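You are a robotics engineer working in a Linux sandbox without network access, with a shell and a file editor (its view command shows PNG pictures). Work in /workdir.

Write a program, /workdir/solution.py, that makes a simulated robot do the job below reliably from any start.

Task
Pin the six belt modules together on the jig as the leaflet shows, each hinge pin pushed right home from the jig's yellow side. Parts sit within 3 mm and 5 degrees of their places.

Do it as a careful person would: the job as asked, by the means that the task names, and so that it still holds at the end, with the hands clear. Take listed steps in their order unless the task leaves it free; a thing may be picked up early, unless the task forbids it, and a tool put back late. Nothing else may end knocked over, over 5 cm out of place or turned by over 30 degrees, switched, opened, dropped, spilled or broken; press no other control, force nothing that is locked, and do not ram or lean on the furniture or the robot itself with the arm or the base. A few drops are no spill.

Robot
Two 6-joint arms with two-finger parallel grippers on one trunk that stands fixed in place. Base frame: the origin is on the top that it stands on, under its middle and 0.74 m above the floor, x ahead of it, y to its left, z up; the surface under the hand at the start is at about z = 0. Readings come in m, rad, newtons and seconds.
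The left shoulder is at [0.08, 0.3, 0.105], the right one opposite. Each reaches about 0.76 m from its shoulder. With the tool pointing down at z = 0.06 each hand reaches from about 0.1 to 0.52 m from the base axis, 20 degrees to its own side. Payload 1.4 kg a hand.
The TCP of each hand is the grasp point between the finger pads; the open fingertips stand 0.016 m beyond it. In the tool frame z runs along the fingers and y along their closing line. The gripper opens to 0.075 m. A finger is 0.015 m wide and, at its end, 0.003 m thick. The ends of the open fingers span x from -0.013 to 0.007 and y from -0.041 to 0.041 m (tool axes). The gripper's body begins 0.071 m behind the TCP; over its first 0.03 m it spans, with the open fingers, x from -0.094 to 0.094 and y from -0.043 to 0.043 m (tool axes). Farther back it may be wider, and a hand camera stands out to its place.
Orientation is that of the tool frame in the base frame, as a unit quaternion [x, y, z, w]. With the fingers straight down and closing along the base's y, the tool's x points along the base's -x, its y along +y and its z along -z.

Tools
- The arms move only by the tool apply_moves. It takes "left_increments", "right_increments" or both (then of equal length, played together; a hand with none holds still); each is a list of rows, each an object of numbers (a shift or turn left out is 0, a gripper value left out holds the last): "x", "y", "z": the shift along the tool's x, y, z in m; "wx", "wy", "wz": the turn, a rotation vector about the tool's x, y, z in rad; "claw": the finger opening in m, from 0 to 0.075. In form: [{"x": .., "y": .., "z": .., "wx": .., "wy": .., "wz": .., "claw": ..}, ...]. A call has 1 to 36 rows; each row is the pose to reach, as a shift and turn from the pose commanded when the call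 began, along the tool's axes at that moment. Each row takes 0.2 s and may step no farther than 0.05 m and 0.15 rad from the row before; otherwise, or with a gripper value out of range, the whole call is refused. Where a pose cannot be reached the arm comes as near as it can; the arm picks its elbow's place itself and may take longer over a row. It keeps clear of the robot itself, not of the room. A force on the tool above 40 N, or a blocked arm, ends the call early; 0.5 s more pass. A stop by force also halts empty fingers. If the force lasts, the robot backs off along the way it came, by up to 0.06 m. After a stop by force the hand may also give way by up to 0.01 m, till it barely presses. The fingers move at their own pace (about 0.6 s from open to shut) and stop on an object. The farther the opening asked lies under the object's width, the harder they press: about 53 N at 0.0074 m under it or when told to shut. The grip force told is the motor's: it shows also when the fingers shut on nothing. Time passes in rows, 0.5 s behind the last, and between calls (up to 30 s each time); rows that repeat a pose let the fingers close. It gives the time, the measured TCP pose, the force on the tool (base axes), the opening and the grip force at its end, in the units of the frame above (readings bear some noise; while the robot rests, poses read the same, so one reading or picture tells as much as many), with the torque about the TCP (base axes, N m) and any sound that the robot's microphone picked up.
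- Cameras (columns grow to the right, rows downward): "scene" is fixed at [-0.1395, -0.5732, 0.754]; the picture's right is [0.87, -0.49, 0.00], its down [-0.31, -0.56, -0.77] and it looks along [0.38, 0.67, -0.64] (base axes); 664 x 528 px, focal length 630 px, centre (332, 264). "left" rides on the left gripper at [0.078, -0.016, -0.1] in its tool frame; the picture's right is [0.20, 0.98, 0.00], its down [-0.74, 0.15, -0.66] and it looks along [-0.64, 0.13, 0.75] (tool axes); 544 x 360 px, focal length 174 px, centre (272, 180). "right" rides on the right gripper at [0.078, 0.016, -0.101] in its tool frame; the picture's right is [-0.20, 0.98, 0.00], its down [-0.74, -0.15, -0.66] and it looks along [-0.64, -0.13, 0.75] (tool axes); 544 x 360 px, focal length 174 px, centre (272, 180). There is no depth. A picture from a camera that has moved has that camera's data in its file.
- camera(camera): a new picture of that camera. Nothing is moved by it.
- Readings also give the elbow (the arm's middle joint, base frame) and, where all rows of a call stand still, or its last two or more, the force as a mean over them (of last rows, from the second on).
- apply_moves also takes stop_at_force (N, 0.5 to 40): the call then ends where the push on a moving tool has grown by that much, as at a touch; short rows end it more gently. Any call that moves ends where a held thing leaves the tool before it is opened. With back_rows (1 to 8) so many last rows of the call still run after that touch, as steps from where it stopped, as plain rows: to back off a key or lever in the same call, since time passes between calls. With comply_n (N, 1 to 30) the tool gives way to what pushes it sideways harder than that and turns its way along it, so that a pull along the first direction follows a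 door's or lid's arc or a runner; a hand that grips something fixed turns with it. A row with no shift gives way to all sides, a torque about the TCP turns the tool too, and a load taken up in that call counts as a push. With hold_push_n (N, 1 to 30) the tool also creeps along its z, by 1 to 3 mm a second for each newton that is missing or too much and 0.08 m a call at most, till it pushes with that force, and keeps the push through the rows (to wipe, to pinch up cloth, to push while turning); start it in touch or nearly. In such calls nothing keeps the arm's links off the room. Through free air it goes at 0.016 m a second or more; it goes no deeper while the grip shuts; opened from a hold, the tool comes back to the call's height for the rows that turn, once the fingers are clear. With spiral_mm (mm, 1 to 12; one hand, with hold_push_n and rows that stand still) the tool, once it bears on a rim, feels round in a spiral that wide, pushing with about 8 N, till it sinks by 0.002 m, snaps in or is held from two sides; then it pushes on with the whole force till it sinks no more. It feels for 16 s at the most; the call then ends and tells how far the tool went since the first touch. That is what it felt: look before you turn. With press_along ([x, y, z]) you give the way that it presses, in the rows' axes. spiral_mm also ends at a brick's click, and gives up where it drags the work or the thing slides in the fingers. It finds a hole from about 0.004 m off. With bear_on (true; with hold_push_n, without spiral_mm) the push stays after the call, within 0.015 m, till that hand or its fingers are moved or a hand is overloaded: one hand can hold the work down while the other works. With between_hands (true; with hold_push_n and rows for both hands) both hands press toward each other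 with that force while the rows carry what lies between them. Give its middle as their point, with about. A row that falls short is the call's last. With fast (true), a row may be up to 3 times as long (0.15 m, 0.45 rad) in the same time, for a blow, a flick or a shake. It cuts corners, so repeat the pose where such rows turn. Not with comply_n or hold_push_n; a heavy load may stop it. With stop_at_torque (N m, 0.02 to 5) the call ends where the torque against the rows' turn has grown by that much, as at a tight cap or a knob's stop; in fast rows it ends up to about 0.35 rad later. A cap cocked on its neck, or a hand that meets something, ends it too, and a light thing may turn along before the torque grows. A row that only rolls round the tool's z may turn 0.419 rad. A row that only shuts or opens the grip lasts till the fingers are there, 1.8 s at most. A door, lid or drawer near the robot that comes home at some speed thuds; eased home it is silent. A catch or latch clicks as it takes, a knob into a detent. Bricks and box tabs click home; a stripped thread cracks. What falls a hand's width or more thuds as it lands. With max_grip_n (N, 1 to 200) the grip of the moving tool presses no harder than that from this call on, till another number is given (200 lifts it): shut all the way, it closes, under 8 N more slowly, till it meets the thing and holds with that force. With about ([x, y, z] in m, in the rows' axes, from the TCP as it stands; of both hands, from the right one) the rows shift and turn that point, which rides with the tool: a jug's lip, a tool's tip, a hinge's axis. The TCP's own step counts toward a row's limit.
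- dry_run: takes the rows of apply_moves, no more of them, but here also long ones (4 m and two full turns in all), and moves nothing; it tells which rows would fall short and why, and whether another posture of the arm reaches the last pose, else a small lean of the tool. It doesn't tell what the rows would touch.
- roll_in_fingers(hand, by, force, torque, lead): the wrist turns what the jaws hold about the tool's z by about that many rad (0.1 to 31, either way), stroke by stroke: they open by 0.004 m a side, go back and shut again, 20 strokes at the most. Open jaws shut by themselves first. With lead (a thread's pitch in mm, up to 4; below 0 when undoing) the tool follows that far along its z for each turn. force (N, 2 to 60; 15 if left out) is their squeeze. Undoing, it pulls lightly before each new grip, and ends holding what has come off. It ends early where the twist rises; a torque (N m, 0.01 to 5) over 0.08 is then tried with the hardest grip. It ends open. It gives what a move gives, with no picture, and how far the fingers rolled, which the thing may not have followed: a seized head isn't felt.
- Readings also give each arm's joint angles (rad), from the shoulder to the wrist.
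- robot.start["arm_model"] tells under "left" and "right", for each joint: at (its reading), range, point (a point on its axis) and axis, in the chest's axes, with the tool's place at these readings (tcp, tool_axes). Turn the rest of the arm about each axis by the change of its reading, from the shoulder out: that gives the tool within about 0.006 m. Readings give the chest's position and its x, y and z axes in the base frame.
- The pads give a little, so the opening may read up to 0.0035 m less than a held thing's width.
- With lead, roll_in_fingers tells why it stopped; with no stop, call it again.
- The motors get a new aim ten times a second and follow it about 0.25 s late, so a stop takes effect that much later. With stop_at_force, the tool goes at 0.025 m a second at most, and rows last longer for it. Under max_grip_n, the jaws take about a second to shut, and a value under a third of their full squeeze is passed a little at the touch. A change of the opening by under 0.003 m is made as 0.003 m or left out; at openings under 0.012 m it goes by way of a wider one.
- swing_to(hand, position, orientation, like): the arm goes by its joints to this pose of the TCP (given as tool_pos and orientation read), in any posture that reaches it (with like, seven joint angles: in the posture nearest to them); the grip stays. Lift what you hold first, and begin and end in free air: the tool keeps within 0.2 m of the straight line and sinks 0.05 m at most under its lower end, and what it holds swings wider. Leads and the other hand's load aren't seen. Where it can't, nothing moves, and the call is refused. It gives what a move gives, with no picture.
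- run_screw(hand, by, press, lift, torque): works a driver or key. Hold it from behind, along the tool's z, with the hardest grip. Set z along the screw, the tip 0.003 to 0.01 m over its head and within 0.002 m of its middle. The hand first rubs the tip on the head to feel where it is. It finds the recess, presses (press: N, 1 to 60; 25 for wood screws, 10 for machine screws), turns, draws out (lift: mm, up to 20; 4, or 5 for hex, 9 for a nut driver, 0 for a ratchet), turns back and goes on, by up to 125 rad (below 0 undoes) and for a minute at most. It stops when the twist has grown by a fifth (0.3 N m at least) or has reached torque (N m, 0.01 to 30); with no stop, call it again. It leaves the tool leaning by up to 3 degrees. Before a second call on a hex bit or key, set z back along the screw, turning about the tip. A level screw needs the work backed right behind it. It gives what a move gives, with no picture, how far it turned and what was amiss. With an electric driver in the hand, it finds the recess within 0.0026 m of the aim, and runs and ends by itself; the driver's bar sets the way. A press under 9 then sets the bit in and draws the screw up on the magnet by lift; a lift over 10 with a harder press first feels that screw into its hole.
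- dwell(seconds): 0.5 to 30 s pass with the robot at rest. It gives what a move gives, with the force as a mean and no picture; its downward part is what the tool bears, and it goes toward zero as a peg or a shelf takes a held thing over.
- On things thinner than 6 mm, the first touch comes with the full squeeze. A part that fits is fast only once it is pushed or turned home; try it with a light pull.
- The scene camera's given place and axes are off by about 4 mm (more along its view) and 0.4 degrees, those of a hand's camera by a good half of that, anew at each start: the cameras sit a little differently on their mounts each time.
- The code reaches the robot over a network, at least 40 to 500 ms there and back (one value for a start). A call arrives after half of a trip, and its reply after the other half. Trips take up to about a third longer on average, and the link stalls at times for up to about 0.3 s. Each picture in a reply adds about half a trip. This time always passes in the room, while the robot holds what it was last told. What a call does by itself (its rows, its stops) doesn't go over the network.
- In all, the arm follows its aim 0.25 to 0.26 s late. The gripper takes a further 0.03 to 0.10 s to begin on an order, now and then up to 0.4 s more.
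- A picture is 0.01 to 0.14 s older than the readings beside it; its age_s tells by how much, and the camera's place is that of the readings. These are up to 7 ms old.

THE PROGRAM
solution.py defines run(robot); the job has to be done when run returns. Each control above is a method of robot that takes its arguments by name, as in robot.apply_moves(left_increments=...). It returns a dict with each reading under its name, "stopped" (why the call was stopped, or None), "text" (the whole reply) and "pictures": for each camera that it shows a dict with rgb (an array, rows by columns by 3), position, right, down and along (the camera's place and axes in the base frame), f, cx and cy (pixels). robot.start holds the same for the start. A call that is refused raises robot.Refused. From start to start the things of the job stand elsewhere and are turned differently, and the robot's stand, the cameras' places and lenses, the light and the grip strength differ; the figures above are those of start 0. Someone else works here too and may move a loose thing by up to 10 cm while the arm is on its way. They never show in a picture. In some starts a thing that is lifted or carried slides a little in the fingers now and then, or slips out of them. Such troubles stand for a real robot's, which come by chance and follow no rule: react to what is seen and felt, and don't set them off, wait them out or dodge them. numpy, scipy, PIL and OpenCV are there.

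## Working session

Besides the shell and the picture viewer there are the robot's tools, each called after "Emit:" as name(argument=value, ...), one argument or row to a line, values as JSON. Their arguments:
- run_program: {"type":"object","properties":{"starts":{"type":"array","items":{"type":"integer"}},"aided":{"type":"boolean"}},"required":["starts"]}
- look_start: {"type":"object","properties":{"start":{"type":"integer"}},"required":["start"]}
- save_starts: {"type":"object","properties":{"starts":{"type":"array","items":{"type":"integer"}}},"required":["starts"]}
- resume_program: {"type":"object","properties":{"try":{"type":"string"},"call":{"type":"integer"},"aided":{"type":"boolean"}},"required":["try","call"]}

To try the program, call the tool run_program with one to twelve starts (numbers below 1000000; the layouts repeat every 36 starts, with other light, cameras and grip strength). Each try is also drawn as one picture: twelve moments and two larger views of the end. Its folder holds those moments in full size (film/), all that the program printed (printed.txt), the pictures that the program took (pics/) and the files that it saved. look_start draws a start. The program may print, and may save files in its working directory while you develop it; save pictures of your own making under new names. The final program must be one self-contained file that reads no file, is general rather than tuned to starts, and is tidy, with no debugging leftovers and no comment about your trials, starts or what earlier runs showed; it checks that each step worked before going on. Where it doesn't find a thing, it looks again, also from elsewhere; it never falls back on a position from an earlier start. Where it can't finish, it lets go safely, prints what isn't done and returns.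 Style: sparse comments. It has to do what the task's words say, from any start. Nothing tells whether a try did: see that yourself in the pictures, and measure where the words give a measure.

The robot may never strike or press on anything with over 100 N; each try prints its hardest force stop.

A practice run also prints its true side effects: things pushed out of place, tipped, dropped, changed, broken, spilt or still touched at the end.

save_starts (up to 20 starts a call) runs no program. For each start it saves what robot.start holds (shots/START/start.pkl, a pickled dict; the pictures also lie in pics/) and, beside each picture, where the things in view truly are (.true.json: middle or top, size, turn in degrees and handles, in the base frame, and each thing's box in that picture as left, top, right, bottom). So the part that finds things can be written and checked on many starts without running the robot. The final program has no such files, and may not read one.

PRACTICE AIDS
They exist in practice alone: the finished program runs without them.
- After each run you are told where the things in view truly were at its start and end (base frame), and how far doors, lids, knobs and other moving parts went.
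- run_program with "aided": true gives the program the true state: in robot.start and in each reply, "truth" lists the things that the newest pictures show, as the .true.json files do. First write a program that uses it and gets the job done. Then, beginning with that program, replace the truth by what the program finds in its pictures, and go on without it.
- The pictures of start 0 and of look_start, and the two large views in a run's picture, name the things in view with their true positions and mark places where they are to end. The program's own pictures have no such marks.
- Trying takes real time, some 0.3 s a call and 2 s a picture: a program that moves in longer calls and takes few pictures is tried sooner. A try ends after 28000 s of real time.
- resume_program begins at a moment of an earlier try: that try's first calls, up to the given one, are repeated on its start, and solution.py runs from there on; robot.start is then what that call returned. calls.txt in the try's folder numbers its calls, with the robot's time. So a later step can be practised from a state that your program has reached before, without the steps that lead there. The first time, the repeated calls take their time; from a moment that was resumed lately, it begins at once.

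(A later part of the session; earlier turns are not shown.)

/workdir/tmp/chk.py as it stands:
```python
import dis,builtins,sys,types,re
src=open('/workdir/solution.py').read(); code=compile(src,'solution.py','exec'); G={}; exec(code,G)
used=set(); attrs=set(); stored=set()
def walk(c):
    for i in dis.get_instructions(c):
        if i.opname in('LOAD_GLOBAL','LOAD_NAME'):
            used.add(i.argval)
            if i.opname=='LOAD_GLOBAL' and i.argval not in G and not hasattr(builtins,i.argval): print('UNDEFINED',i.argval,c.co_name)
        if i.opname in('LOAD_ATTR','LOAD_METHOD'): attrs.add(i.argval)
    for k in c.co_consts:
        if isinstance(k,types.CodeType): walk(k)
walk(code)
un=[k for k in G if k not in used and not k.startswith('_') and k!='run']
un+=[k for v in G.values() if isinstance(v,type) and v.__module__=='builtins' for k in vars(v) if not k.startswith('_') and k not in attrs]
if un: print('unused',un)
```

```bash
cd /workdir; ls; ls runs | tail -30; wc -l src/*; cat build.sh final.sh
```

```text
build.sh
cal.py
final.sh
old
pics
runs
shots
solution.py
src
start0
tmp
039_start1005
039_start1006
039_start1007
039_start1008
039_start1009
039_start1010
039_start1011
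040_start1000
040_start1008
040_start1011
041_start361
041_start362
041_start363
041_start365
041_start366
041_start369
041_start370
041_start372
042_start396
042_start399
042_start415
042_start418
042_start422
042_start424
042_start432
042_start435
042_start451
042_start458
042_start460
042_start468
    69 src/a_head.py
    65 src/b_arm.py
   131 src/c_shapes.py
   116 src/d_belief.py
   291 src/e_view.py
   327 src/f_motion.py
     5 src/final_head.txt
    10 src/final_run.txt
   342 src/g_scene.py
   276 src/h_plan.py
   485 src/i_job.py
    94 src/y_dev.py
    14 src/z_run.py
  2225 total
#!/bin/sh
cd /workdir; cat src/[a-x]_*.py src/y_dev.py src/z_run.py > solution.py; python -c "import ast;ast.parse(open('solution.py').read())"
python tmp/chk.py
#!/bin/sh
cd /workdir; cat src/final_head.txt src/[a-x]_*.py src/final_run.txt | grep -v '^ *log(\|^ *checkpoint(' > solution.py
python tmp/chk.py; grep -n 'log(\|checkpoint' solution.py | grep -v 'np.log'; awk 'length>140' solution.py | wc -l; wc -l solution.py
```

```bash
cd /workdir; cat src/h_plan.py
```

```text
# ---------------------------------------------------------------- ways to hold and to push

FINGERTIP = 14.5 * MM * Z
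FINGER_RIM = skin(SHAPES["finger+"].solids[:1], .5 * MM)
ABOVE = 18 * MM                     # at this height over its seat a module clears its neighbours
LET_GO = np.array([22, 28, 31.5, 34.5, 38]) * MM    # how far from home a pin may be left
TIPPING = 36.5 * MM                 # farther out than this, it tips a module that isn't pinned on its other side


def holding(tip, yaw, tilt=0.0):
    """The tool's pose in a part's axes: the fingertip at a place, turned about the vertical, then about the pads' axis."""
    return pose(tip, rot(yaw * Z) @ DOWN @ rot(tilt * Y)) @ pose(-FINGERTIP)


def raised(T, height):
    return pose(height * Z) @ T


def drawn(T, distance):
    return T @ pose(-distance * Z)


def afloat(tools, height):
    """Lifts tool poses until the fingertips are this far above the table."""
    tips = np.vstack([(FINGER_RIM + 6 * MM * Y) * [1, side, 1] for side in (1, -1)])
    lift = np.maximum(height - carry(tools, tips)[..., 2].min(-1), 0)
    return tools + np.multiply.outer(lift, pose(Z) - pose())


def hover(T):
    return drawn(raised(T, ABOVE), 40 * MM)


def pusher(yaw, half, slope, lean, roll):
    """Shut fingers behind a pin's head, by the half width and the slope of their leading side."""
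    slant = max(slope - lean, 0)
    edge = pose([-PIN_HALF - 11 * MM * np.tan(slant), 0, -5 * MM], rot(-lean * Y))
    return turned(roll * X) @ edge @ holding(-half * X, yaw), 4 * slant ** 2 + .3 * (lean ** 2 + roll ** 2)


def pin_grip(yaw, tilt, depth, shaft=None):
    """On a pin's head, or on its shaft from a given point on; costly if the pads get little of it."""
    grip = holding(np.zeros(3), yaw, tilt)
    grip = raised(grip, -depth - carry(grip, FINGER_RIM)[:, 2].min())
    x, _, z = carry(grip, FINGER_RIM).T
    low, under = x[z < 2.5 * MM], x[z < -1 * MM]
    if shaft is None:
        shift = min(PIN_NECK - (2 if yaw else 3.5) * MM - low.max(), HEAD_MIDDLE - (under.min() + under.max()) / 2)
        under = np.clip(under + shift, -PIN_HALF, PIN_NECK)
    else:
        shift = max(shaft - low.min(), PIN_NECK + 2 * MM - x[z < 7 * MM].min())
    price = tilt ** 2 + 3 * ramp(np.ptp(under), 8 * MM, 2.5 * MM) ** 2 + .7 * (depth < 6 * MM) + 2 * (shaft is not None)
    return pose(shift * X) @ grip, price, 12 * MM if shaft is None else 5.4 * MM


def table_of(choices):
    return tuple(map(np.array, zip(*choices)))


# Grips with their prices and widths, turns of the part under the hand, openings to come with, and ways to be laid down.
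Handling = collections.namedtuple("Handling", "grips prices widths turns turn_prices openings leans yaws")
MODULE = Handling(*table_of((holding([0, 0, -2.5 * MM], yaw, tilt), 2 * tilt ** 2 + abs(np.cos(yaw)), 55.2 * MM)
                            for yaw in degrees(0, 270, 90) for tilt in degrees(-48, 48, 6)),
                  *table_of((turned(yaw * Z), 3 * bool(yaw)) for yaw in degrees(-12, 12, 12)),
                  [71 * MM], pose(MODULE_HALF_HEIGHT * Z)[None], degrees(0, 300, 60))
PIN = Handling(*table_of(pin_grip(yaw, tilt, *where) for where in ([7.5 * MM], [5 * MM], [6 * MM, -11 * MM], [3.8 * MM, -16 * MM])
                         for yaw, most in ((0, 24), (np.pi, 40)) for tilt in degrees(-40, most, 8)),
               *table_of((turned(roll * X), 1.5 * roll ** 2 + 9 * roll ** 4) for roll in degrees(-60, 60, 20)),
               [24 * MM, 18 * MM, 13 * MM],
               np.array([pose([PIN_HALF, 0, 2.2 * MM], rot((PIN_SLOPE + lean) * Y)) @ pose(-PIN_HALF * X)
                         for lean in degrees(0, 60, 20)]),
               degrees(0, 315, 45))
HANDLING = {WHITE: MODULE, BLUE: MODULE, ORANGE: PIN}
FLIPS = np.array([pose(), turned(np.pi * Z)])
ROLLS = table_of((turned(roll * X), .5 * roll ** 2) for roll in degrees(-70, 70, 10))
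PUSHERS = table_of(pusher(yaw, half * MM, slope, lean, roll) for lean in degrees(-30, 40, 10) for roll in degrees(-75, 75, 15)
                   for yaw, half, slope in ((0, 5.8, .73), (np.pi / 2, 2.7, .17), (np.pi, 6, 0), (-np.pi / 2, 2.7, .17)))
OUTLOOKS = table_of((turned(yaw * Z) @ pose(R=DOWN @ rot(tilt * Y)) @ pose([-.02, 0, -.12]), tilt ** 2)
                    for yaw in degrees(0, 330, 30) for tilt in degrees(-40, 40, 20))


# ---------------------------------------------------------------- choosing among them

def cheapest(costs):
    return costs.min(), np.unravel_index(costs.argmin(), costs.shape)


def letting_go(tools):
    return (drawn(tools, 14 * MM), 18 * MM), (tools, 18 * MM), (tools, 5 * MM)


class Ways:
    """The ways (arm, variant, grip) to pass a row of stations (tool poses, opening), and how awkward each is."""

    def __init__(self, scene, stations, extra, ignore=()):
        self.scene, self.stations, self.rehearsed = scene, stations, set()
        self.costs = np.array([self.rate(arm, ignore) for arm in scene.arms]) + extra if stations else extra

    def rate(self, arm, ignore):
        qs = np.array([joints_for(arm.hand, tools.reshape(-1, 4, 4)) for tools, _ in self.stations])
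        spare = np.minimum(slack(qs - arm.bias.value), np.nan_to_num(qs[..., 2]) - .36).min(0)
        good = spare > .025
        room = np.ones((3, len(good)))
        for q, (_, width) in zip(qs[::-1], self.stations[::-1]):
            if good.any():
                room[:, good] = np.minimum(arm.room(q[good], width, ignore=ignore, alone=True), room[:, good])
                good &= (room.T > [2 * MM, .3 * MM, 3 * MM]).all(1)
        stretch = ramp(np.nan_to_num(qs[..., 2]).min(0), 1.1, .4)
        squeeze = ramp(room[[0, 1, 2, 2]].T, np.array([.025, .003, .035, .013]), 0) ** 2 @ [3, 1.5, 3, 12]
        cost = 2 * ramp(spare, .15, 0) ** 2 + stretch ** 2 + squeeze
        return np.where(good, cost, np.inf).reshape(self.stations[0][0].shape[:2])

    def works(self, way):
        """Whether there is a route to the first station; if not, the way is struck out."""
        if self.stations and way not in self.rehearsed:
            self.rehearsed.add(way)
            arm, (tools, width) = self.scene.arms[way[0]], self.stations[0]
            self.scene.make_way(arm)
            try:
                arm.route(arm.posture(tools[way[1:]]), width)
            except Trouble:
                self.costs[way] = np.inf
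                log('   refused', arm.hand, way[1:])
        return np.isfinite(self.costs[way])


def settle(chains, patience=80):
    """The cheapest chain of legs that works, as (cost, chain, ways). The Ways of one leg share arm and grip."""
    def choice(chain):
        total, picks = len(chain) - 1, []
        for leg in chain:
            cost, (a, k) = cheapest(sum(ways.costs.min(1) for ways in leg))
            total += cost
            picks += [(a, ways.costs[a, :, k].argmin(), k) for ways in leg]
        return total, chain, picks

    for _ in range(patience * bool(chains)):
        cost, chain, picks = min(map(choice, chains), key=lambda found: found[0])
        if np.isinf(cost):
            break
        if all(ways.works(way) for ways, way in zip(sum(chain, []), picks)):
            return cost, chain, picks
    return np.inf, None, None


Plan = collections.namedtuple("Plan", "part arm opening turn grip width variant site")


class Planner:
    def __init__(self, scene):
        self.scene, self.rng, self.unrest = scene, np.random.default_rng(0), 0.0

    def ways(self, stations, extra=0.0, ignore=()):
        ways = Ways(self.scene, stations, extra, ignore)
        ways.costs += self.unrest * self.rng.random(ways.costs.shape[::2])[:, None]
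        return ways

    def single(self, stations, extra, ignore=()):
        """The best (cost, arm, number) among tool poses, the nearer to where the arm stands the better."""
        ways = self.ways([(tools[None], width) for tools, width in stations], extra, ignore)
        for costs, arm in zip(ways.costs, self.scene.arms):
            costs += .08 * np.nan_to_num(norm(joints_for(arm.hand, stations[0][0]) - arm.q))
        cost, _, picks = settle([[[ways]]])
        return (cost, self.scene.arms[picks[0][0]], picks[0][2]) if picks else (cost, None, None)

    def at_rest(self, part, tools, extra=0.0, opening=None):
        """Ways to take or leave a part with the tool at these poses (variant, grip)."""
        handling = HANDLING[part.kind]
        wide, shut = opening or handling.openings[0], handling.widths.max() - MM
        return self.ways([(hover(tools), wide), (raised(tools, ABOVE), wide), (tools, shut), (tools, wide)], extra, [part])

    def taking(self, part):
        """Ways to pick a part up; in a tight place, with a narrower opening and off its middle."""
        handling, found = HANDLING[part.kind], []
        for tight, opening in enumerate(handling.openings):
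            asides = np.array([0, 2.2, -2.2][:3 if tight else 1]) * MM
            turns = np.concatenate([handling.turns @ pose(aside * Y) for aside in asides])
            play = (opening - handling.widths) / 2 - np.repeat(abs(asides), len(handling.turns))[:, None]
            prices = handling.prices + np.tile(handling.turn_prices, len(asides))[:, None] + 2 * tight + 2 * ramp(play, 3 * MM, MM)
            tools = (part.pose @ turns)[:, None] @ handling.grips
            found.append(self.at_rest(part, tools, np.where(play > MM, prices, np.inf), opening))
            if part.parent or found[-1].costs.min() < 4:
                break
        return min(found, key=lambda ways: ways.costs.min())

    def pushing(self, number, out, pins=()):
        home, behind = (self.scene.hinge(number, d) @ PUSHERS[0] for d in (0, out + 4 * MM))
        return self.single([(raised(behind, ABOVE), 0), (behind, 0), (home, 0)], PUSHERS[1], pins)

    def feeding(self, number, grips, prices):
        """Ways to start a pin into its hinge; the variants are where it is let go and how the hand is rolled."""
        tools = ROLLS[0][:, None] @ grips
        front = np.concatenate([self.scene.hinge(number, ENTRY + 5 * MM) @ tools] * len(LET_GO))
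        end = np.concatenate([self.scene.hinge(number, out) @ tools for out in LET_GO])
        stations = [(raised(front, ABOVE), 12 * MM), (front, 12 * MM), *letting_go(end)]
        return self.ways(stations, (prices[:, None] + ROLLS[1]).reshape(-1, 1))

    def righting(self, pin, number):
        """A grip on a pin that droops from its hinge, from which it can be fed on."""
        holds, wide = PIN.turns[:, None] @ PIN.grips, PIN.openings[0]
        tools, end = pin.pose @ holds, self.scene.hinge(number, LET_GO[1]) @ holds
        stations = [(hover(tools), wide), (tools, wide), *letting_go(end)]
        _, _, picks = settle([[[self.ways(stations, PIN.prices + PIN.turn_prices[:, None], [pin])]]])
        if not picks:
            raise NoWay("no hand can get at a drooping pin")
        a, turn, k = picks[0]
        log('RIGHT', self.scene.arms[a].hand, turn, k)
        return Plan(pin, self.scene.arms[a], wide, PIN.turns[turn], PIN.grips[k], PIN.widths[k], None, None)

    def clearings(self, part):
        """Free places on the table among the things of the job, the nearest to the jig first."""
        scene = self.scene
        spots = np.array([(x, scene.jig.place[1] + y, 12 * MM) for x in np.arange(.15, .56, .05) for y in np.arange(-.48, .5, .06)])
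        spots = spots[(scene.elbow_room(spots, part) > .06) & (norm(spots - BASES[:, None]).min(0) > .13)]
        return spots[np.argsort(norm(spots - scene.jig.place) - np.minimum(norm(spots - BASES[:, None]).min(0), .25))]

    def sites(self, part, spots):
        return [level(*spot[:2], 0, yaw) for spot in spots for yaw in HANDLING[part.kind].yaws]

    def laying(self, part, site, grips):
        """Ways to lay a part down: flat, or on a slant if it has swung in the fingers."""
        leans = HANDLING[part.kind].leans[:None if len(grips) == 1 else 1]
        return self.at_rest(part, afloat(site @ leans[:, None] @ grips, 3 * MM), 2. * np.arange(len(leans))[:, None])

    def resting_place(self, part):
        """Where and on which slant the hand that holds a part can lay it down."""
        holding = Ways(self.scene, [], self.holder(part))
        sites = {self.laying(part, site, inv(part.value)[None]): site for site in self.sites(part, self.clearings(part)[:20])}
        _, chain, picks = settle([[[holding, ways]] for ways in sites])
        if not chain:
            raise NoWay("there is no place to lay a part down")
        return sites[chain[0][1]], picks[1][1]

    def holder(self, part):
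        return np.where([[[arm is part.parent]] for arm in self.scene.arms], 0, np.inf)

    def carry_plan(self, parts, giving, regrip):
        """Which hand takes which part how: straight to its place, or else to the table for another grip."""
        arms, handling = self.scene.arms, HANDLING[parts[0].kind]
        held = [part for part in parts if part.parent in arms]
        if held:
            grips = inv(held[0].value)[None]
            takings = {held[0]: Ways(self.scene, [], self.holder(held[0]))}
        else:
            grips, takings = handling.grips, {part: self.taking(part) for part in parts}
        takings = {part: ways for part, ways in takings.items() if np.isfinite(ways.costs).any()}
        onward = giving(handling.grips) if takings and (regrip or not held) else None
        direct = giving(grips) if held else onward
        chains = [[[ways, direct]] for part, ways in takings.items() if part not in regrip]
        cost, chain, picks = settle(chains)
        sites = {}
        if takings and cost > 4:
            part, taking = min(takings.items(), key=lambda item: item[1].costs.min())
            onward, spots = onward or giving(handling.grips), self.clearings(part)
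            for batch in np.array_split(spots, len(spots) // 5 + 1):
                for site in self.sites(part, batch):
                    putting = self.laying(part, site, grips)
                    if np.isfinite(putting.costs.min(1) + taking.costs.min(1)).any():
                        retaking = self.at_rest(part, site @ handling.leans[:1, None] @ handling.grips, handling.prices)
                        chains.append([[taking, putting], [retaking, onward]])
                        sites[putting] = site
                cost, chain, picks = settle(chains)
                if chain:
                    break
        if not chain:
            raise NoWay("no hand can bring a part to its place")
        (a, turn, k), (_, variant, _) = picks[:2]
        part, site = next(part for part, ways in takings.items() if ways is chain[0][0]), sites.get(chain[0][1])
        log('PLAN', part.kind, part.place * 1e3, arms[a].hand, round(cost, 2), 'turn', turn, 'grip', k, 'open', chain[0][0].stations and chain[0][0].stations[-1][1], 'variant', variant, 'rest', None if site is None else site[:3, 3] * 1e3, [tuple(map(int, p)) for p in picks[2:]])
        if held:
            return Plan(part, arms[a], None, None, None, None, variant, site)
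        tools, opening = chain[0][0].stations[-1]
        turn = inv(part.pose) @ tools[turn, k] @ inv(grips[k])
        return Plan(part, arms[a], opening, turn, grips[k], handling.widths[k], variant, site)
```

```bash
cd /workdir; cat src/i_job.py
```

```text
# ---------------------------------------------------------------- the job

HOME = 1.5 * MM
PATIENCE = 10       # attempts at one step; each step that gets done gives the others two more
PADS = pose(FINGERTIP - 5 * MM * Z)


def squared(T, axis):
    """A part's pose in the hand after the pads have centred it and pressed one of its axes into line."""
    turn = np.cross(T[:3, axis], Y * np.sign(T[1, axis]))
    return pose(T[:3, 3] * [1, 0, 1], rot(turn) @ T[:3, :3])


class Job:
    def __init__(self, robot):
        self.scene = Scene(robot)
        self.planner = Planner(self.scene)
        self.arms, self.jig, self.rack = self.scene.arms, self.scene.jig, self.scene.rack
        self.pushes = collections.Counter()
        self.unsure = set()     # parts whose pose between the pads is not to be trusted

    def travel(self, arm, T, claw=None):
        self.scene.make_way(arm)
        arm.travel(T, claw)

    # -- looking

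    def look(self, arm, needed=None):
        """Takes a picture and fits the fixtures in view, a body that has to be seen and the load."""
        scene = self.scene
        view = scene.view(arm)
        for body in dict.fromkeys((self.jig, self.rack, needed or self.jig)):
            if body is needed:
                self.follow(view, body)
            elif scene.shown(view, body) > .3:
                scene.fit(view, body)
        if arm.load:
            self.check_load(arm, view)
        return view

    def follow(self, view, body):
        """Fits a body that has to be seen; a poor fit is tried again with more doubt."""
        scene, prior = self.scene, self.scene.save()
        score = scene.fit(view, body, .45)
        if score < .62:
            first = scene.save()
            scene.restore(prior)
            if body.kind in HANDLING:
                body.doubt(spread(4 * MM, 0, 0, .1))
            else:
                view.camera.parent.play.doubt(2 * PLAY)
            if not scene.fit(view, body, max(.45, score + .06), 1000):
                scene.restore(first)
                if not score:
                    body.present = body.kind not in HANDLING
                    raise Trouble("something is not where it was")

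    def check_load(self, arm, view):
        """Follows a part that has slid or swung between the pads."""
        scene, load = self.scene, arm.load
        if arm.width < MM:
            raise Trouble("a part slipped out of the fingers")
        if scene.screened(view, load) > .3:
            return
        is_pin, across = load.kind == ORANGE, abs(load.value[1, :3])
        least, sigma = .35 if is_pin else .5, np.r_[4 * MM * (1 - across), .15 * across]
        marks = np.array([HEAD_MIDDLE * X, PIN_NECK * X]) if is_pin else load.shape.corners
        saved, before = scene.save(), view.project(carry(load.pose, marks))
        stayed = scene.fit(view, load, 0, 0)
        scene.restore(saved)
        load.doubt(sigma)
        found = scene.fit(view, load, least, 800)
        slid = norm(view.project(carry(load.pose, marks)) - before).mean()
        log('   load', round(stayed, 2), round(found, 2), round(slid, 2))
        if found:
            unmoved = slid < 2.2 or (is_pin and found < stayed + .15)
        else:
            unmoved = not is_pin and (scene.matches(view, load) or 1) > .45
        if unmoved:
            scene.restore(saved)
            if not is_pin:
                scene.fit(view, load, least, 0)
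            return
        if not found:
            guesses = [(view, PADS @ turned(swing * Y) @ inv(PADS) @ load.value) for swing in degrees(-60, 60, 15)]
            scene.best(load, guesses, sigma * [.5, .5, .5, 1, 1, 1], least)
            log('   swung', gap(saved[1][scene.unknowns.index(load)]['value'], load.value) * 1e3)
        if load not in self.unsure and (is_pin or not found):
            self.unsure.add(load)
            raise Trouble("a part is not in the fingers as it was")

    def aim(self, arm, target, body, tolerance, turn=.012, point=np.zeros(3)):
        """Brings a point of the tool to where it is at a pose that depends on what is seen."""
        for _ in range(6):
            arm.slide(target(), settle=True)
            view = self.look(arm, body)
            miss = gap(arm.pose @ pose(point), target() @ pose(point))
            log('   miss', miss * 1e3)
            if (abs(miss[:3]) < tolerance).all() and norm(miss[3:]) < turn:
                break
        return view

    def observe(self, place, earlier=()):
        """A hand's picture of a place from close by, from another side than the earlier eyes."""
        tools, prices = pose(place) @ OUTLOOKS[0], OUTLOOKS[1]
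        for eye in earlier:
            prices = prices + 3 * ramp(norm(carry(tools, MOUNT[:3, 3]) - eye), .14, .04)
        _, arm, k = self.planner.single([(tools, OPEN)], prices)
        if arm is None:
            raise Trouble("no hand can look there")
        self.travel(arm, tools[k], None if arm.load else OPEN)
        return self.look(arm)

    # -- taking and leaving

    def take(self, plan):
        part, arm = plan.part, plan.arm
        anchor, is_pin = part.parent or part, part.kind == ORANGE

        def tool():
            return part.pose @ plan.turn @ plan.grip

        def check(view):
            if part.parent and (self.scene.matches(view, part) or 1) < .5:
                part.present = False
                raise Trouble("a pin is not where it was")

        if not part.parent:
            part.doubt(spread(2 * MM, 0, 0, .02))
        self.travel(arm, hover(tool()), plan.opening)
        check(self.look(arm, anchor))
        if is_pin:
            check(self.aim(arm, lambda: drawn(tool(), 18 * MM), anchor, 1.5 * MM, .02))
        else:
            self.aim(arm, lambda: raised(tool(), ABOVE), anchor, 3 * MM, .04)
        arm.slide(tool(), speed=.03 if is_pin else .06)
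        short = norm(arm.trim(tool(), .8 * MM if is_pin else 1.5 * MM, 3))
        if short > 5 * MM:
            part.present = False
            raise Trouble("the fingers met something beside a part")
        if is_pin:
            view = self.look(arm, part.parent)
            check(view)
            if not part.parent:
                self.scene.fit(view, part, .5)
        log('   at part', gap(arm.pose, tool()) * 1e3)
        self.close_on(part, arm, plan)

    def close_on(self, part, arm, plan):
        before, axis = arm.pose, abs(plan.grip[:2, 1]).argmax()
        sigma = np.r_[1.5 * MM - 1.1 * MM * np.eye(3)[axis], .006 + .024 * np.eye(3)[axis]]
        askew = part.kind != ORANGE and plan.turn[0, 0] < .99
        if part.kind == ORANGE:
            sigma = [.8 * MM, .2 * MM, .8 * MM, 0, .01, .004]
        arm.grip(0.0)
        log('   width', arm.width)
        if not -3.8 * MM < arm.width - plan.width < 5 * MM * askew:
            part.present = False
            raise Trouble("the fingers did not close on the part")
        self.unsure.discard(part)
        propped = part.kind == ORANGE and not part.parent and part.place[2] > 5.5 * MM
        if askew or propped:
            self.unsure.add(part)
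        part.put(squared(inv(nudged(before, gap(before, arm.pose) / 2)) @ part.pose @ plan.turn, axis), sigma, arm)

    def release(self, arm, part, T, sigma, parent=None):
        here = arm.pose
        part.put(T, sigma, parent)
        self.unsure.discard(part)
        arm.grip(min(arm.width + 14 * MM, 68 * MM))
        arm.withdraw(raised(here, ABOVE), hover(here))

    def set_down(self, arm, part, site, lean):
        leans = HANDLING[part.kind].leans
        self.travel(arm, hover(site @ leans[lean] @ inv(part.value)))
        self.look(arm)
        tool = afloat(raised(site @ leans[lean] @ inv(part.value), -MM), .5 * MM)
        arm.slide(raised(tool, ABOVE), tool, speed=.04)
        arm.trim(tool, [1, 1, MM], 2)
        self.release(arm, part, site @ leans[0], [3 * MM, 5 * MM, .1 * MM, .001, .002, .08])

    def bring(self, parts, giving):
        """Takes one of the parts in hand; gives the plan, or None if the part needs another grip."""
        plan = self.planner.carry_plan(parts, giving, self.unsure)
        if plan.part.parent is not plan.arm:
            self.take(plan)
            plan.arm.withdraw(raised(plan.arm.pose, ABOVE), hover(plan.arm.pose))
            self.look(plan.arm)
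        if plan.site is not None:
            self.set_down(plan.arm, plan.part, plan.site, plan.variant)
        elif plan.part not in self.unsure:
            return plan

    # -- modules

    def place_module(self, number):
        loose = [m for m in self.scene.modules if m.kind == BELT[number] and m.present and m.parent is not self.jig]
        if not loose:
            raise Trouble("no module of this kind is to be seen")
        goals = self.jig.pose @ seat(number) @ FLIPS
        plan = self.bring(loose, lambda grips: self.planner.at_rest(loose[0], goals[:, None] @ grips))
        if plan:
            self.seat_module(plan.arm, plan.part, number, FLIPS[plan.variant])

    def seat_module(self, arm, module, number, flip):
        def target(height, aside=0.0):
            return self.jig.pose @ pose([aside, 0, height]) @ seat(number) @ flip @ inv(module.value)

        self.travel(arm, hover(target(0)))
        self.look(arm, self.jig)
        for aside in np.array([0, 0, .8, -.8]) * MM:
            self.aim(arm, lambda: target(ABOVE, aside), self.jig, np.array([.45, .7, 1.2]) * MM)
            for height in (8 * MM, -1.5 * MM):
                arm.slide(target(height, aside), speed=.02)
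                short = -arm.trim(target(height, aside), [1, 1, 2.7 * MM], 2)[2]
                log('   seat', height, gap(arm.pose, target(height)) * 1e3)
                if short > 4 * MM:
                    break
            else:
                self.release(arm, module, seat(number), SEATED, self.jig)
                return self.check_seat(self.look(arm, self.jig), module, number)
            arm.slide(target(ABOVE, aside))
            module.doubt(spread(MM, MM, .015, .015))
            arm.play.doubt(2 * PLAY)
            self.look(arm, self.jig)
        self.unsure.add(module)
        raise Trouble("a module does not go down on its peg")

    def check_seat(self, view, module, number):
        saved = self.scene.save()
        module.doubt(spread(2 * MM, 3 * MM, .08, .05))
        found = self.scene.fit(view, module, .5, 600)
        off = gap(seat(number), module.value)
        log('   seated', found, off * 1e3)
        if not found or norm(off[:3]) > 4 * MM or norm(off[3:]) > .11:
            module.put(module.pose, spread(MM, MM, .03, .03))
            module.present = bool(found)
            raise Trouble("a module does not sit on its peg")
        self.scene.restore(saved)

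    # -- pins

    def pin_hinge(self, number):
        scene, planner = self.scene, self.planner
        pin = scene.on_jig(scene.pins, HINGES[number])
        if pin is None:
            loose = [p for p in scene.pins if p.present and p.parent is not self.jig]
            if not loose:
                raise Trouble("no pin is to be seen")
            prices = np.array([3 * ((out - LET_GO[0]) / (13 * MM)) ** 3 + planner.pushing(number, out)[0] / 2 for out in LET_GO])
            if number == 0 or not scene.on_jig(scene.pins, HINGES[number - 1]):
                prices[LET_GO > TIPPING] = np.inf
            plan = self.bring(loose, lambda grips: planner.feeding(number, grips, prices))
            if not plan:
                return
            pin, (depth, roll) = plan.part, divmod(plan.variant, len(ROLLS[0]))
            self.feed_pin(plan.arm, pin, number, ROLLS[0][roll], LET_GO[depth])
        elif norm(scene.stray(pin, number)) > 7 * MM:
            self.right_pin(pin, number)
        self.push_pin(pin, number)

    def feeder(self, pin, number, roll, aside=0.0):
        """The tool's pose as a function of how far out a held pin is."""
        return lambda out: raised(self.scene.hinge(number, out), aside) @ roll @ inv(pin.value)

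    def feed_pin(self, arm, pin, number, roll, depth):
        self.travel(arm, self.feeder(pin, number, roll, ABOVE)(ENTRY + 5 * MM))
        self.look(arm, self.jig)
        for aside in np.array([0, 0, 1.8, -1.8]) * MM:
            target = self.feeder(pin, number, roll, aside)
            tip = carry(pin.value, PIN_HALF * X)
            self.aim(arm, lambda: target(ENTRY + 5 * MM), self.jig, np.array([1.5, .7, .7]) * MM, .015, tip)
            if self.drive_pin(arm, pin, number, target, depth):
                return
            if pin in self.unsure or arm.width < MM:
                break
        self.unsure.add(pin)
        raise Trouble("a pin does not find its hole")

    def right_pin(self, pin, number):
        plan, out = self.planner.righting(pin, number), self.scene.out(pin, number)
        pin.doubt([3 * MM, 2 * MM, 3 * MM, 0, .05, .03])
        self.take(plan)
        target = self.feeder(pin, number, plan.turn)
        with contextlib.suppress(Trouble):
            plan.arm.slide(target(out), speed=.015)
            self.look(plan.arm, self.jig)
        if not self.drive_pin(plan.arm, pin, number, target, min(LET_GO[1], out - MM)):
            raise Trouble("a pin does not go further in")

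    def drive_pin(self, arm, pin, number, target, depth):
        """Feeds a held pin along its hinge and lets go. Where it sticks too early, it is drawn out again."""
        scene, inward = self.scene, self.jig.pose[:3, 0]
        with contextlib.suppress(Trouble):
            for _ in range(3):
                start = scene.out(pin, number)
                for out in np.linspace(start, depth, max(round((start - depth) / (4 * MM)), 1) + 1)[1:]:
                    arm.inch(target(out))
                    if out + 3 * MM < scene.out(pin, number) < ENTRY - 8 * MM:
                        arm.press(target(out), 3 * inward)
                    log('   fed', round(out * 1e3), gap(pin.pose @ pose(PIN_HALF * X), scene.hinge(number, out) @ pose(PIN_HALF * X))[:3] * 1e3)
                    if scene.out(pin, number) > out + 4 * MM:
                        break
                self.look(arm, self.jig)
                log('   fed to', scene.out(pin, number) * 1e3)
                if not max(depth + .5 * MM, 33 * MM) < scene.out(pin, number) < 42 * MM:
                    break
        if scene.out(pin, number) > max(TIPPING, depth + 2 * MM):
            with contextlib.suppress(Trouble):
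                arm.slide(pose((scene.out(pin, number) - ENTRY - 5 * MM) * inward) @ arm.pose, speed=.03)
        if arm.width < MM or scene.out(pin, number) > ENTRY - 6 * MM:
            return False
        here = arm.pose
        scene.hang(pin, number, scene.out(pin, number))
        self.unsure.discard(pin)
        arm.grip(max(arm.width + 8 * MM, 14 * MM))
        arm.withdraw(drawn(here, 14 * MM), raised(drawn(here, 14 * MM), 20 * MM))
        self.check_pin(self.look(arm, self.jig), pin, number)
        return True

    def check_pin(self, view, pin, number):
        """Measures how far a pin stands out of its hinge."""
        scene = self.scene
        pin.doubt([3 * MM, 0, 0, 0, 0, 0])
        scene.fit(view, pin, .3, 400)
        match = scene.matches(view, pin)
        log('   pin out', scene.out(pin, number) * 1e3, match, scene.stray(pin, number) * 1e3)
        if match is not None and match < .5:
            pin.present = False
            raise Trouble("a pin is not in its hinge")

    def push_pin(self, pin, number):
        scene = self.scene
        cost, arm, k = self.planner.pushing(number, scene.out(pin, number), [pin])
        if arm is None:
            raise NoWay("no hand can get behind a pin")
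        log('PUSH', number, arm.hand, round(cost, 2), 'lean', k // 44 * 10 - 30, 'roll', k // 4 % 11 * 15 - 75, 'yaw', k % 4 * 90)
        start = max(scene.out(pin, number), MM) + 4 * MM

        def tool(out):
            return pose(scene.stray(pin, number) * min(out / (start - 4 * MM), 1) ** 2) @ scene.hinge(number, out) @ PUSHERS[0][k]

        self.travel(arm, raised(tool(start), ABOVE), 0.0)
        self.look(arm, self.jig)
        self.aim(arm, lambda: tool(start), self.jig, 1.2 * MM, .03)
        for out in np.linspace(start, 0, int(start / (4 * MM)) + 2)[1:]:
            arm.inch(tool(out))
        log('   pushed', gap(arm.pose, tool(0)) * 1e3)
        arm.press(arm.pose, min(8 + 3 * self.pushes[pin], 17) * self.jig.pose[:3, 0])
        self.pushes[pin] += 1
        out = max(gap(arm.pose, tool(0))[:3] @ self.jig.pose[:3, 0], 0)
        scene.hang(pin, number, out)
        back = tool(out + 5 * MM)
        arm.withdraw(back, raised(back, ABOVE))
        with contextlib.suppress(Trouble):
            arm.withdraw(raised(back, 2 * ABOVE))
            arm.grip(45 * MM)
        self.check_pin(self.look(arm, self.jig), pin, number)
        if scene.out(pin, number) > HOME:
            raise Trouble("a pin does not go home")

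    # -- the whole

    def todo(self):
        """The open steps, in the leaflet's order; pins only once all modules are on."""
        scene = self.scene
        steps = [(f"module {n + 1} is not on the jig", self.place_module, n)
                 for n, y in enumerate(PEGS) if not scene.on_jig(scene.modules, y)]
        unfinished = bool(steps)
        for n in np.argsort([norm(carry(self.jig.pose, y * Y) - BASES).min() for y in HINGES]):
            pin = scene.on_jig(scene.pins, HINGES[n])
            if unfinished or pin is None or scene.out(pin, n) > HOME:
                steps.append((f"pin {n + 1} is not home", None if unfinished else self.pin_hinge, n))
        return steps

    def inspect(self):
        """Looks over every module on the jig and every pin in it."""
        scene = self.scene
        for numbers in ((0, 1), (2, 3), (4, 5)):
            view = self.observe(carry(self.jig.pose, seat(numbers[0])[:3, 3] - [.01, HINGES[1] / 2, 0]))
            for n in numbers:
                if module := scene.on_jig(scene.modules, PEGS[n]):
                    self.check_seat(view, module, n)
                if n < len(HINGES) and (pin := scene.on_jig(scene.pins, HINGES[n])):
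                    self.check_pin(view, pin, n)

    def back_off(self, arm):
        """Takes a hand out of the work: straight up if it can, else along the fingers or away from the robot."""
        for way in (Z, Z, -arm.pose[:3, 2], Z + X / 2):
            if arm.pose[2, 3] > .085:
                return
            with contextlib.suppress(Trouble):
                if not arm.load and MM < arm.width < OPEN - 4 * MM:
                    arm.grip(min(arm.width + 9 * MM, OPEN))
                cramped = arm.room(arm.q[None], arm.width)[2, 0] < 12 * MM
                free = pose(4 * MM * X) @ arm.pose if cramped else drawn(arm.pose, 10 * MM)
                arm.withdraw(free, pose(way * (.095 - free[2, 3]) / max(way[2], .5)) @ free)

    def recover(self):
        for arm in self.arms:
            if (part := arm.load) and arm.width < MM:
                self.unsure.discard(part)
                part.put(part.pose, np.zeros(6))
                part.present = False
            self.back_off(arm)
        self.search()

    def examine(self, place):
        views = [self.observe(place)]
        if any(not pin.present for pin in self.scene.pins):
            views += [self.observe(place, [views[0].camera.place]), self.scene.view()]
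        self.scene.survey(views)

    def search(self):
        """Looks for whatever has gone astray: first where it last was, then all around."""
        scene = self.scene
        for part in scene.lost:
            if part.kind in HANDLING and part.place.any() and not part.present:
                with contextlib.suppress(Trouble):
                    self.examine(part.place * [1, 1, .3])
        for headings, reach in (((1.25, .5, -.25, -1.), 0.0), ((-.8, -1.4), 0.0), ((1.6, .9, .1, -.6, -1.4), .3)):
            if scene.lost:
                views = scene.look_around(headings, reach)
                for _, eye, ray in scene.stray_heads(views)[:2]:
                    if any(not pin.present for pin in scene.pins) and self.rack.present:
                        scene.now()
                        with contextlib.suppress(Trouble):
                            self.examine(eye + ray * (.02 - eye[2]) / ray[2])
                scene.now()

    def start(self):
        for arm in self.arms:
            arm.go([arm.q - [0, .15, 0, 0, 0, 0], lookout(arm.q[0])])
        self.search()
        if not (self.jig.present and self.rack.present):
            raise Trouble("the jig or the pin rack is not to be seen")

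    def work(self):
        self.start()
        attempts, failures, fewest = collections.Counter(), collections.Counter(), len(self.todo())

        def doable():
            return [(name, step, number) for name, step, number in self.todo() if step and attempts[name] < PATIENCE]

        while True:
            if len(self.todo()) < fewest:
                fewest = len(self.todo())
                for name in attempts:
                    attempts[name] = min(attempts[name], PATIENCE - 2)
            name, step, number = (doable() or [("the belt is not checked", None, None)])[0]
            checkpoint(self, name)
            attempts[name] += 1
            self.planner.unrest = .4 * failures[name]
            try:
                if step:
                    step(number)
                elif attempts[name] > 3:
                    break
                else:
                    self.inspect()
                    if not doable():
                        break
            except Trouble as why:
                log('TROUBLE', name, why)
                print(f"Setback while {name}: {why}.")
                failures[name] += 1
                attempts[name] += 4 * isinstance(why, NoWay)
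                with contextlib.suppress(Trouble):
                    self.recover()
                    if failures[name] == 3:
                        self.inspect()

    def finish(self):
        """Lays down whatever is still held, takes the hands away and tells what is left undone."""
        for arm in self.arms:
            with contextlib.suppress(Trouble):
                self.back_off(arm)
                if arm.load:
                    self.set_down(arm, arm.load, *self.planner.resting_place(arm.load))
            with contextlib.suppress(Trouble):
                arm.park()
        left = [name for name, _, _ in self.todo()]
        print("Not done: " + "; ".join(left) if left else "The belt is pinned.")
```

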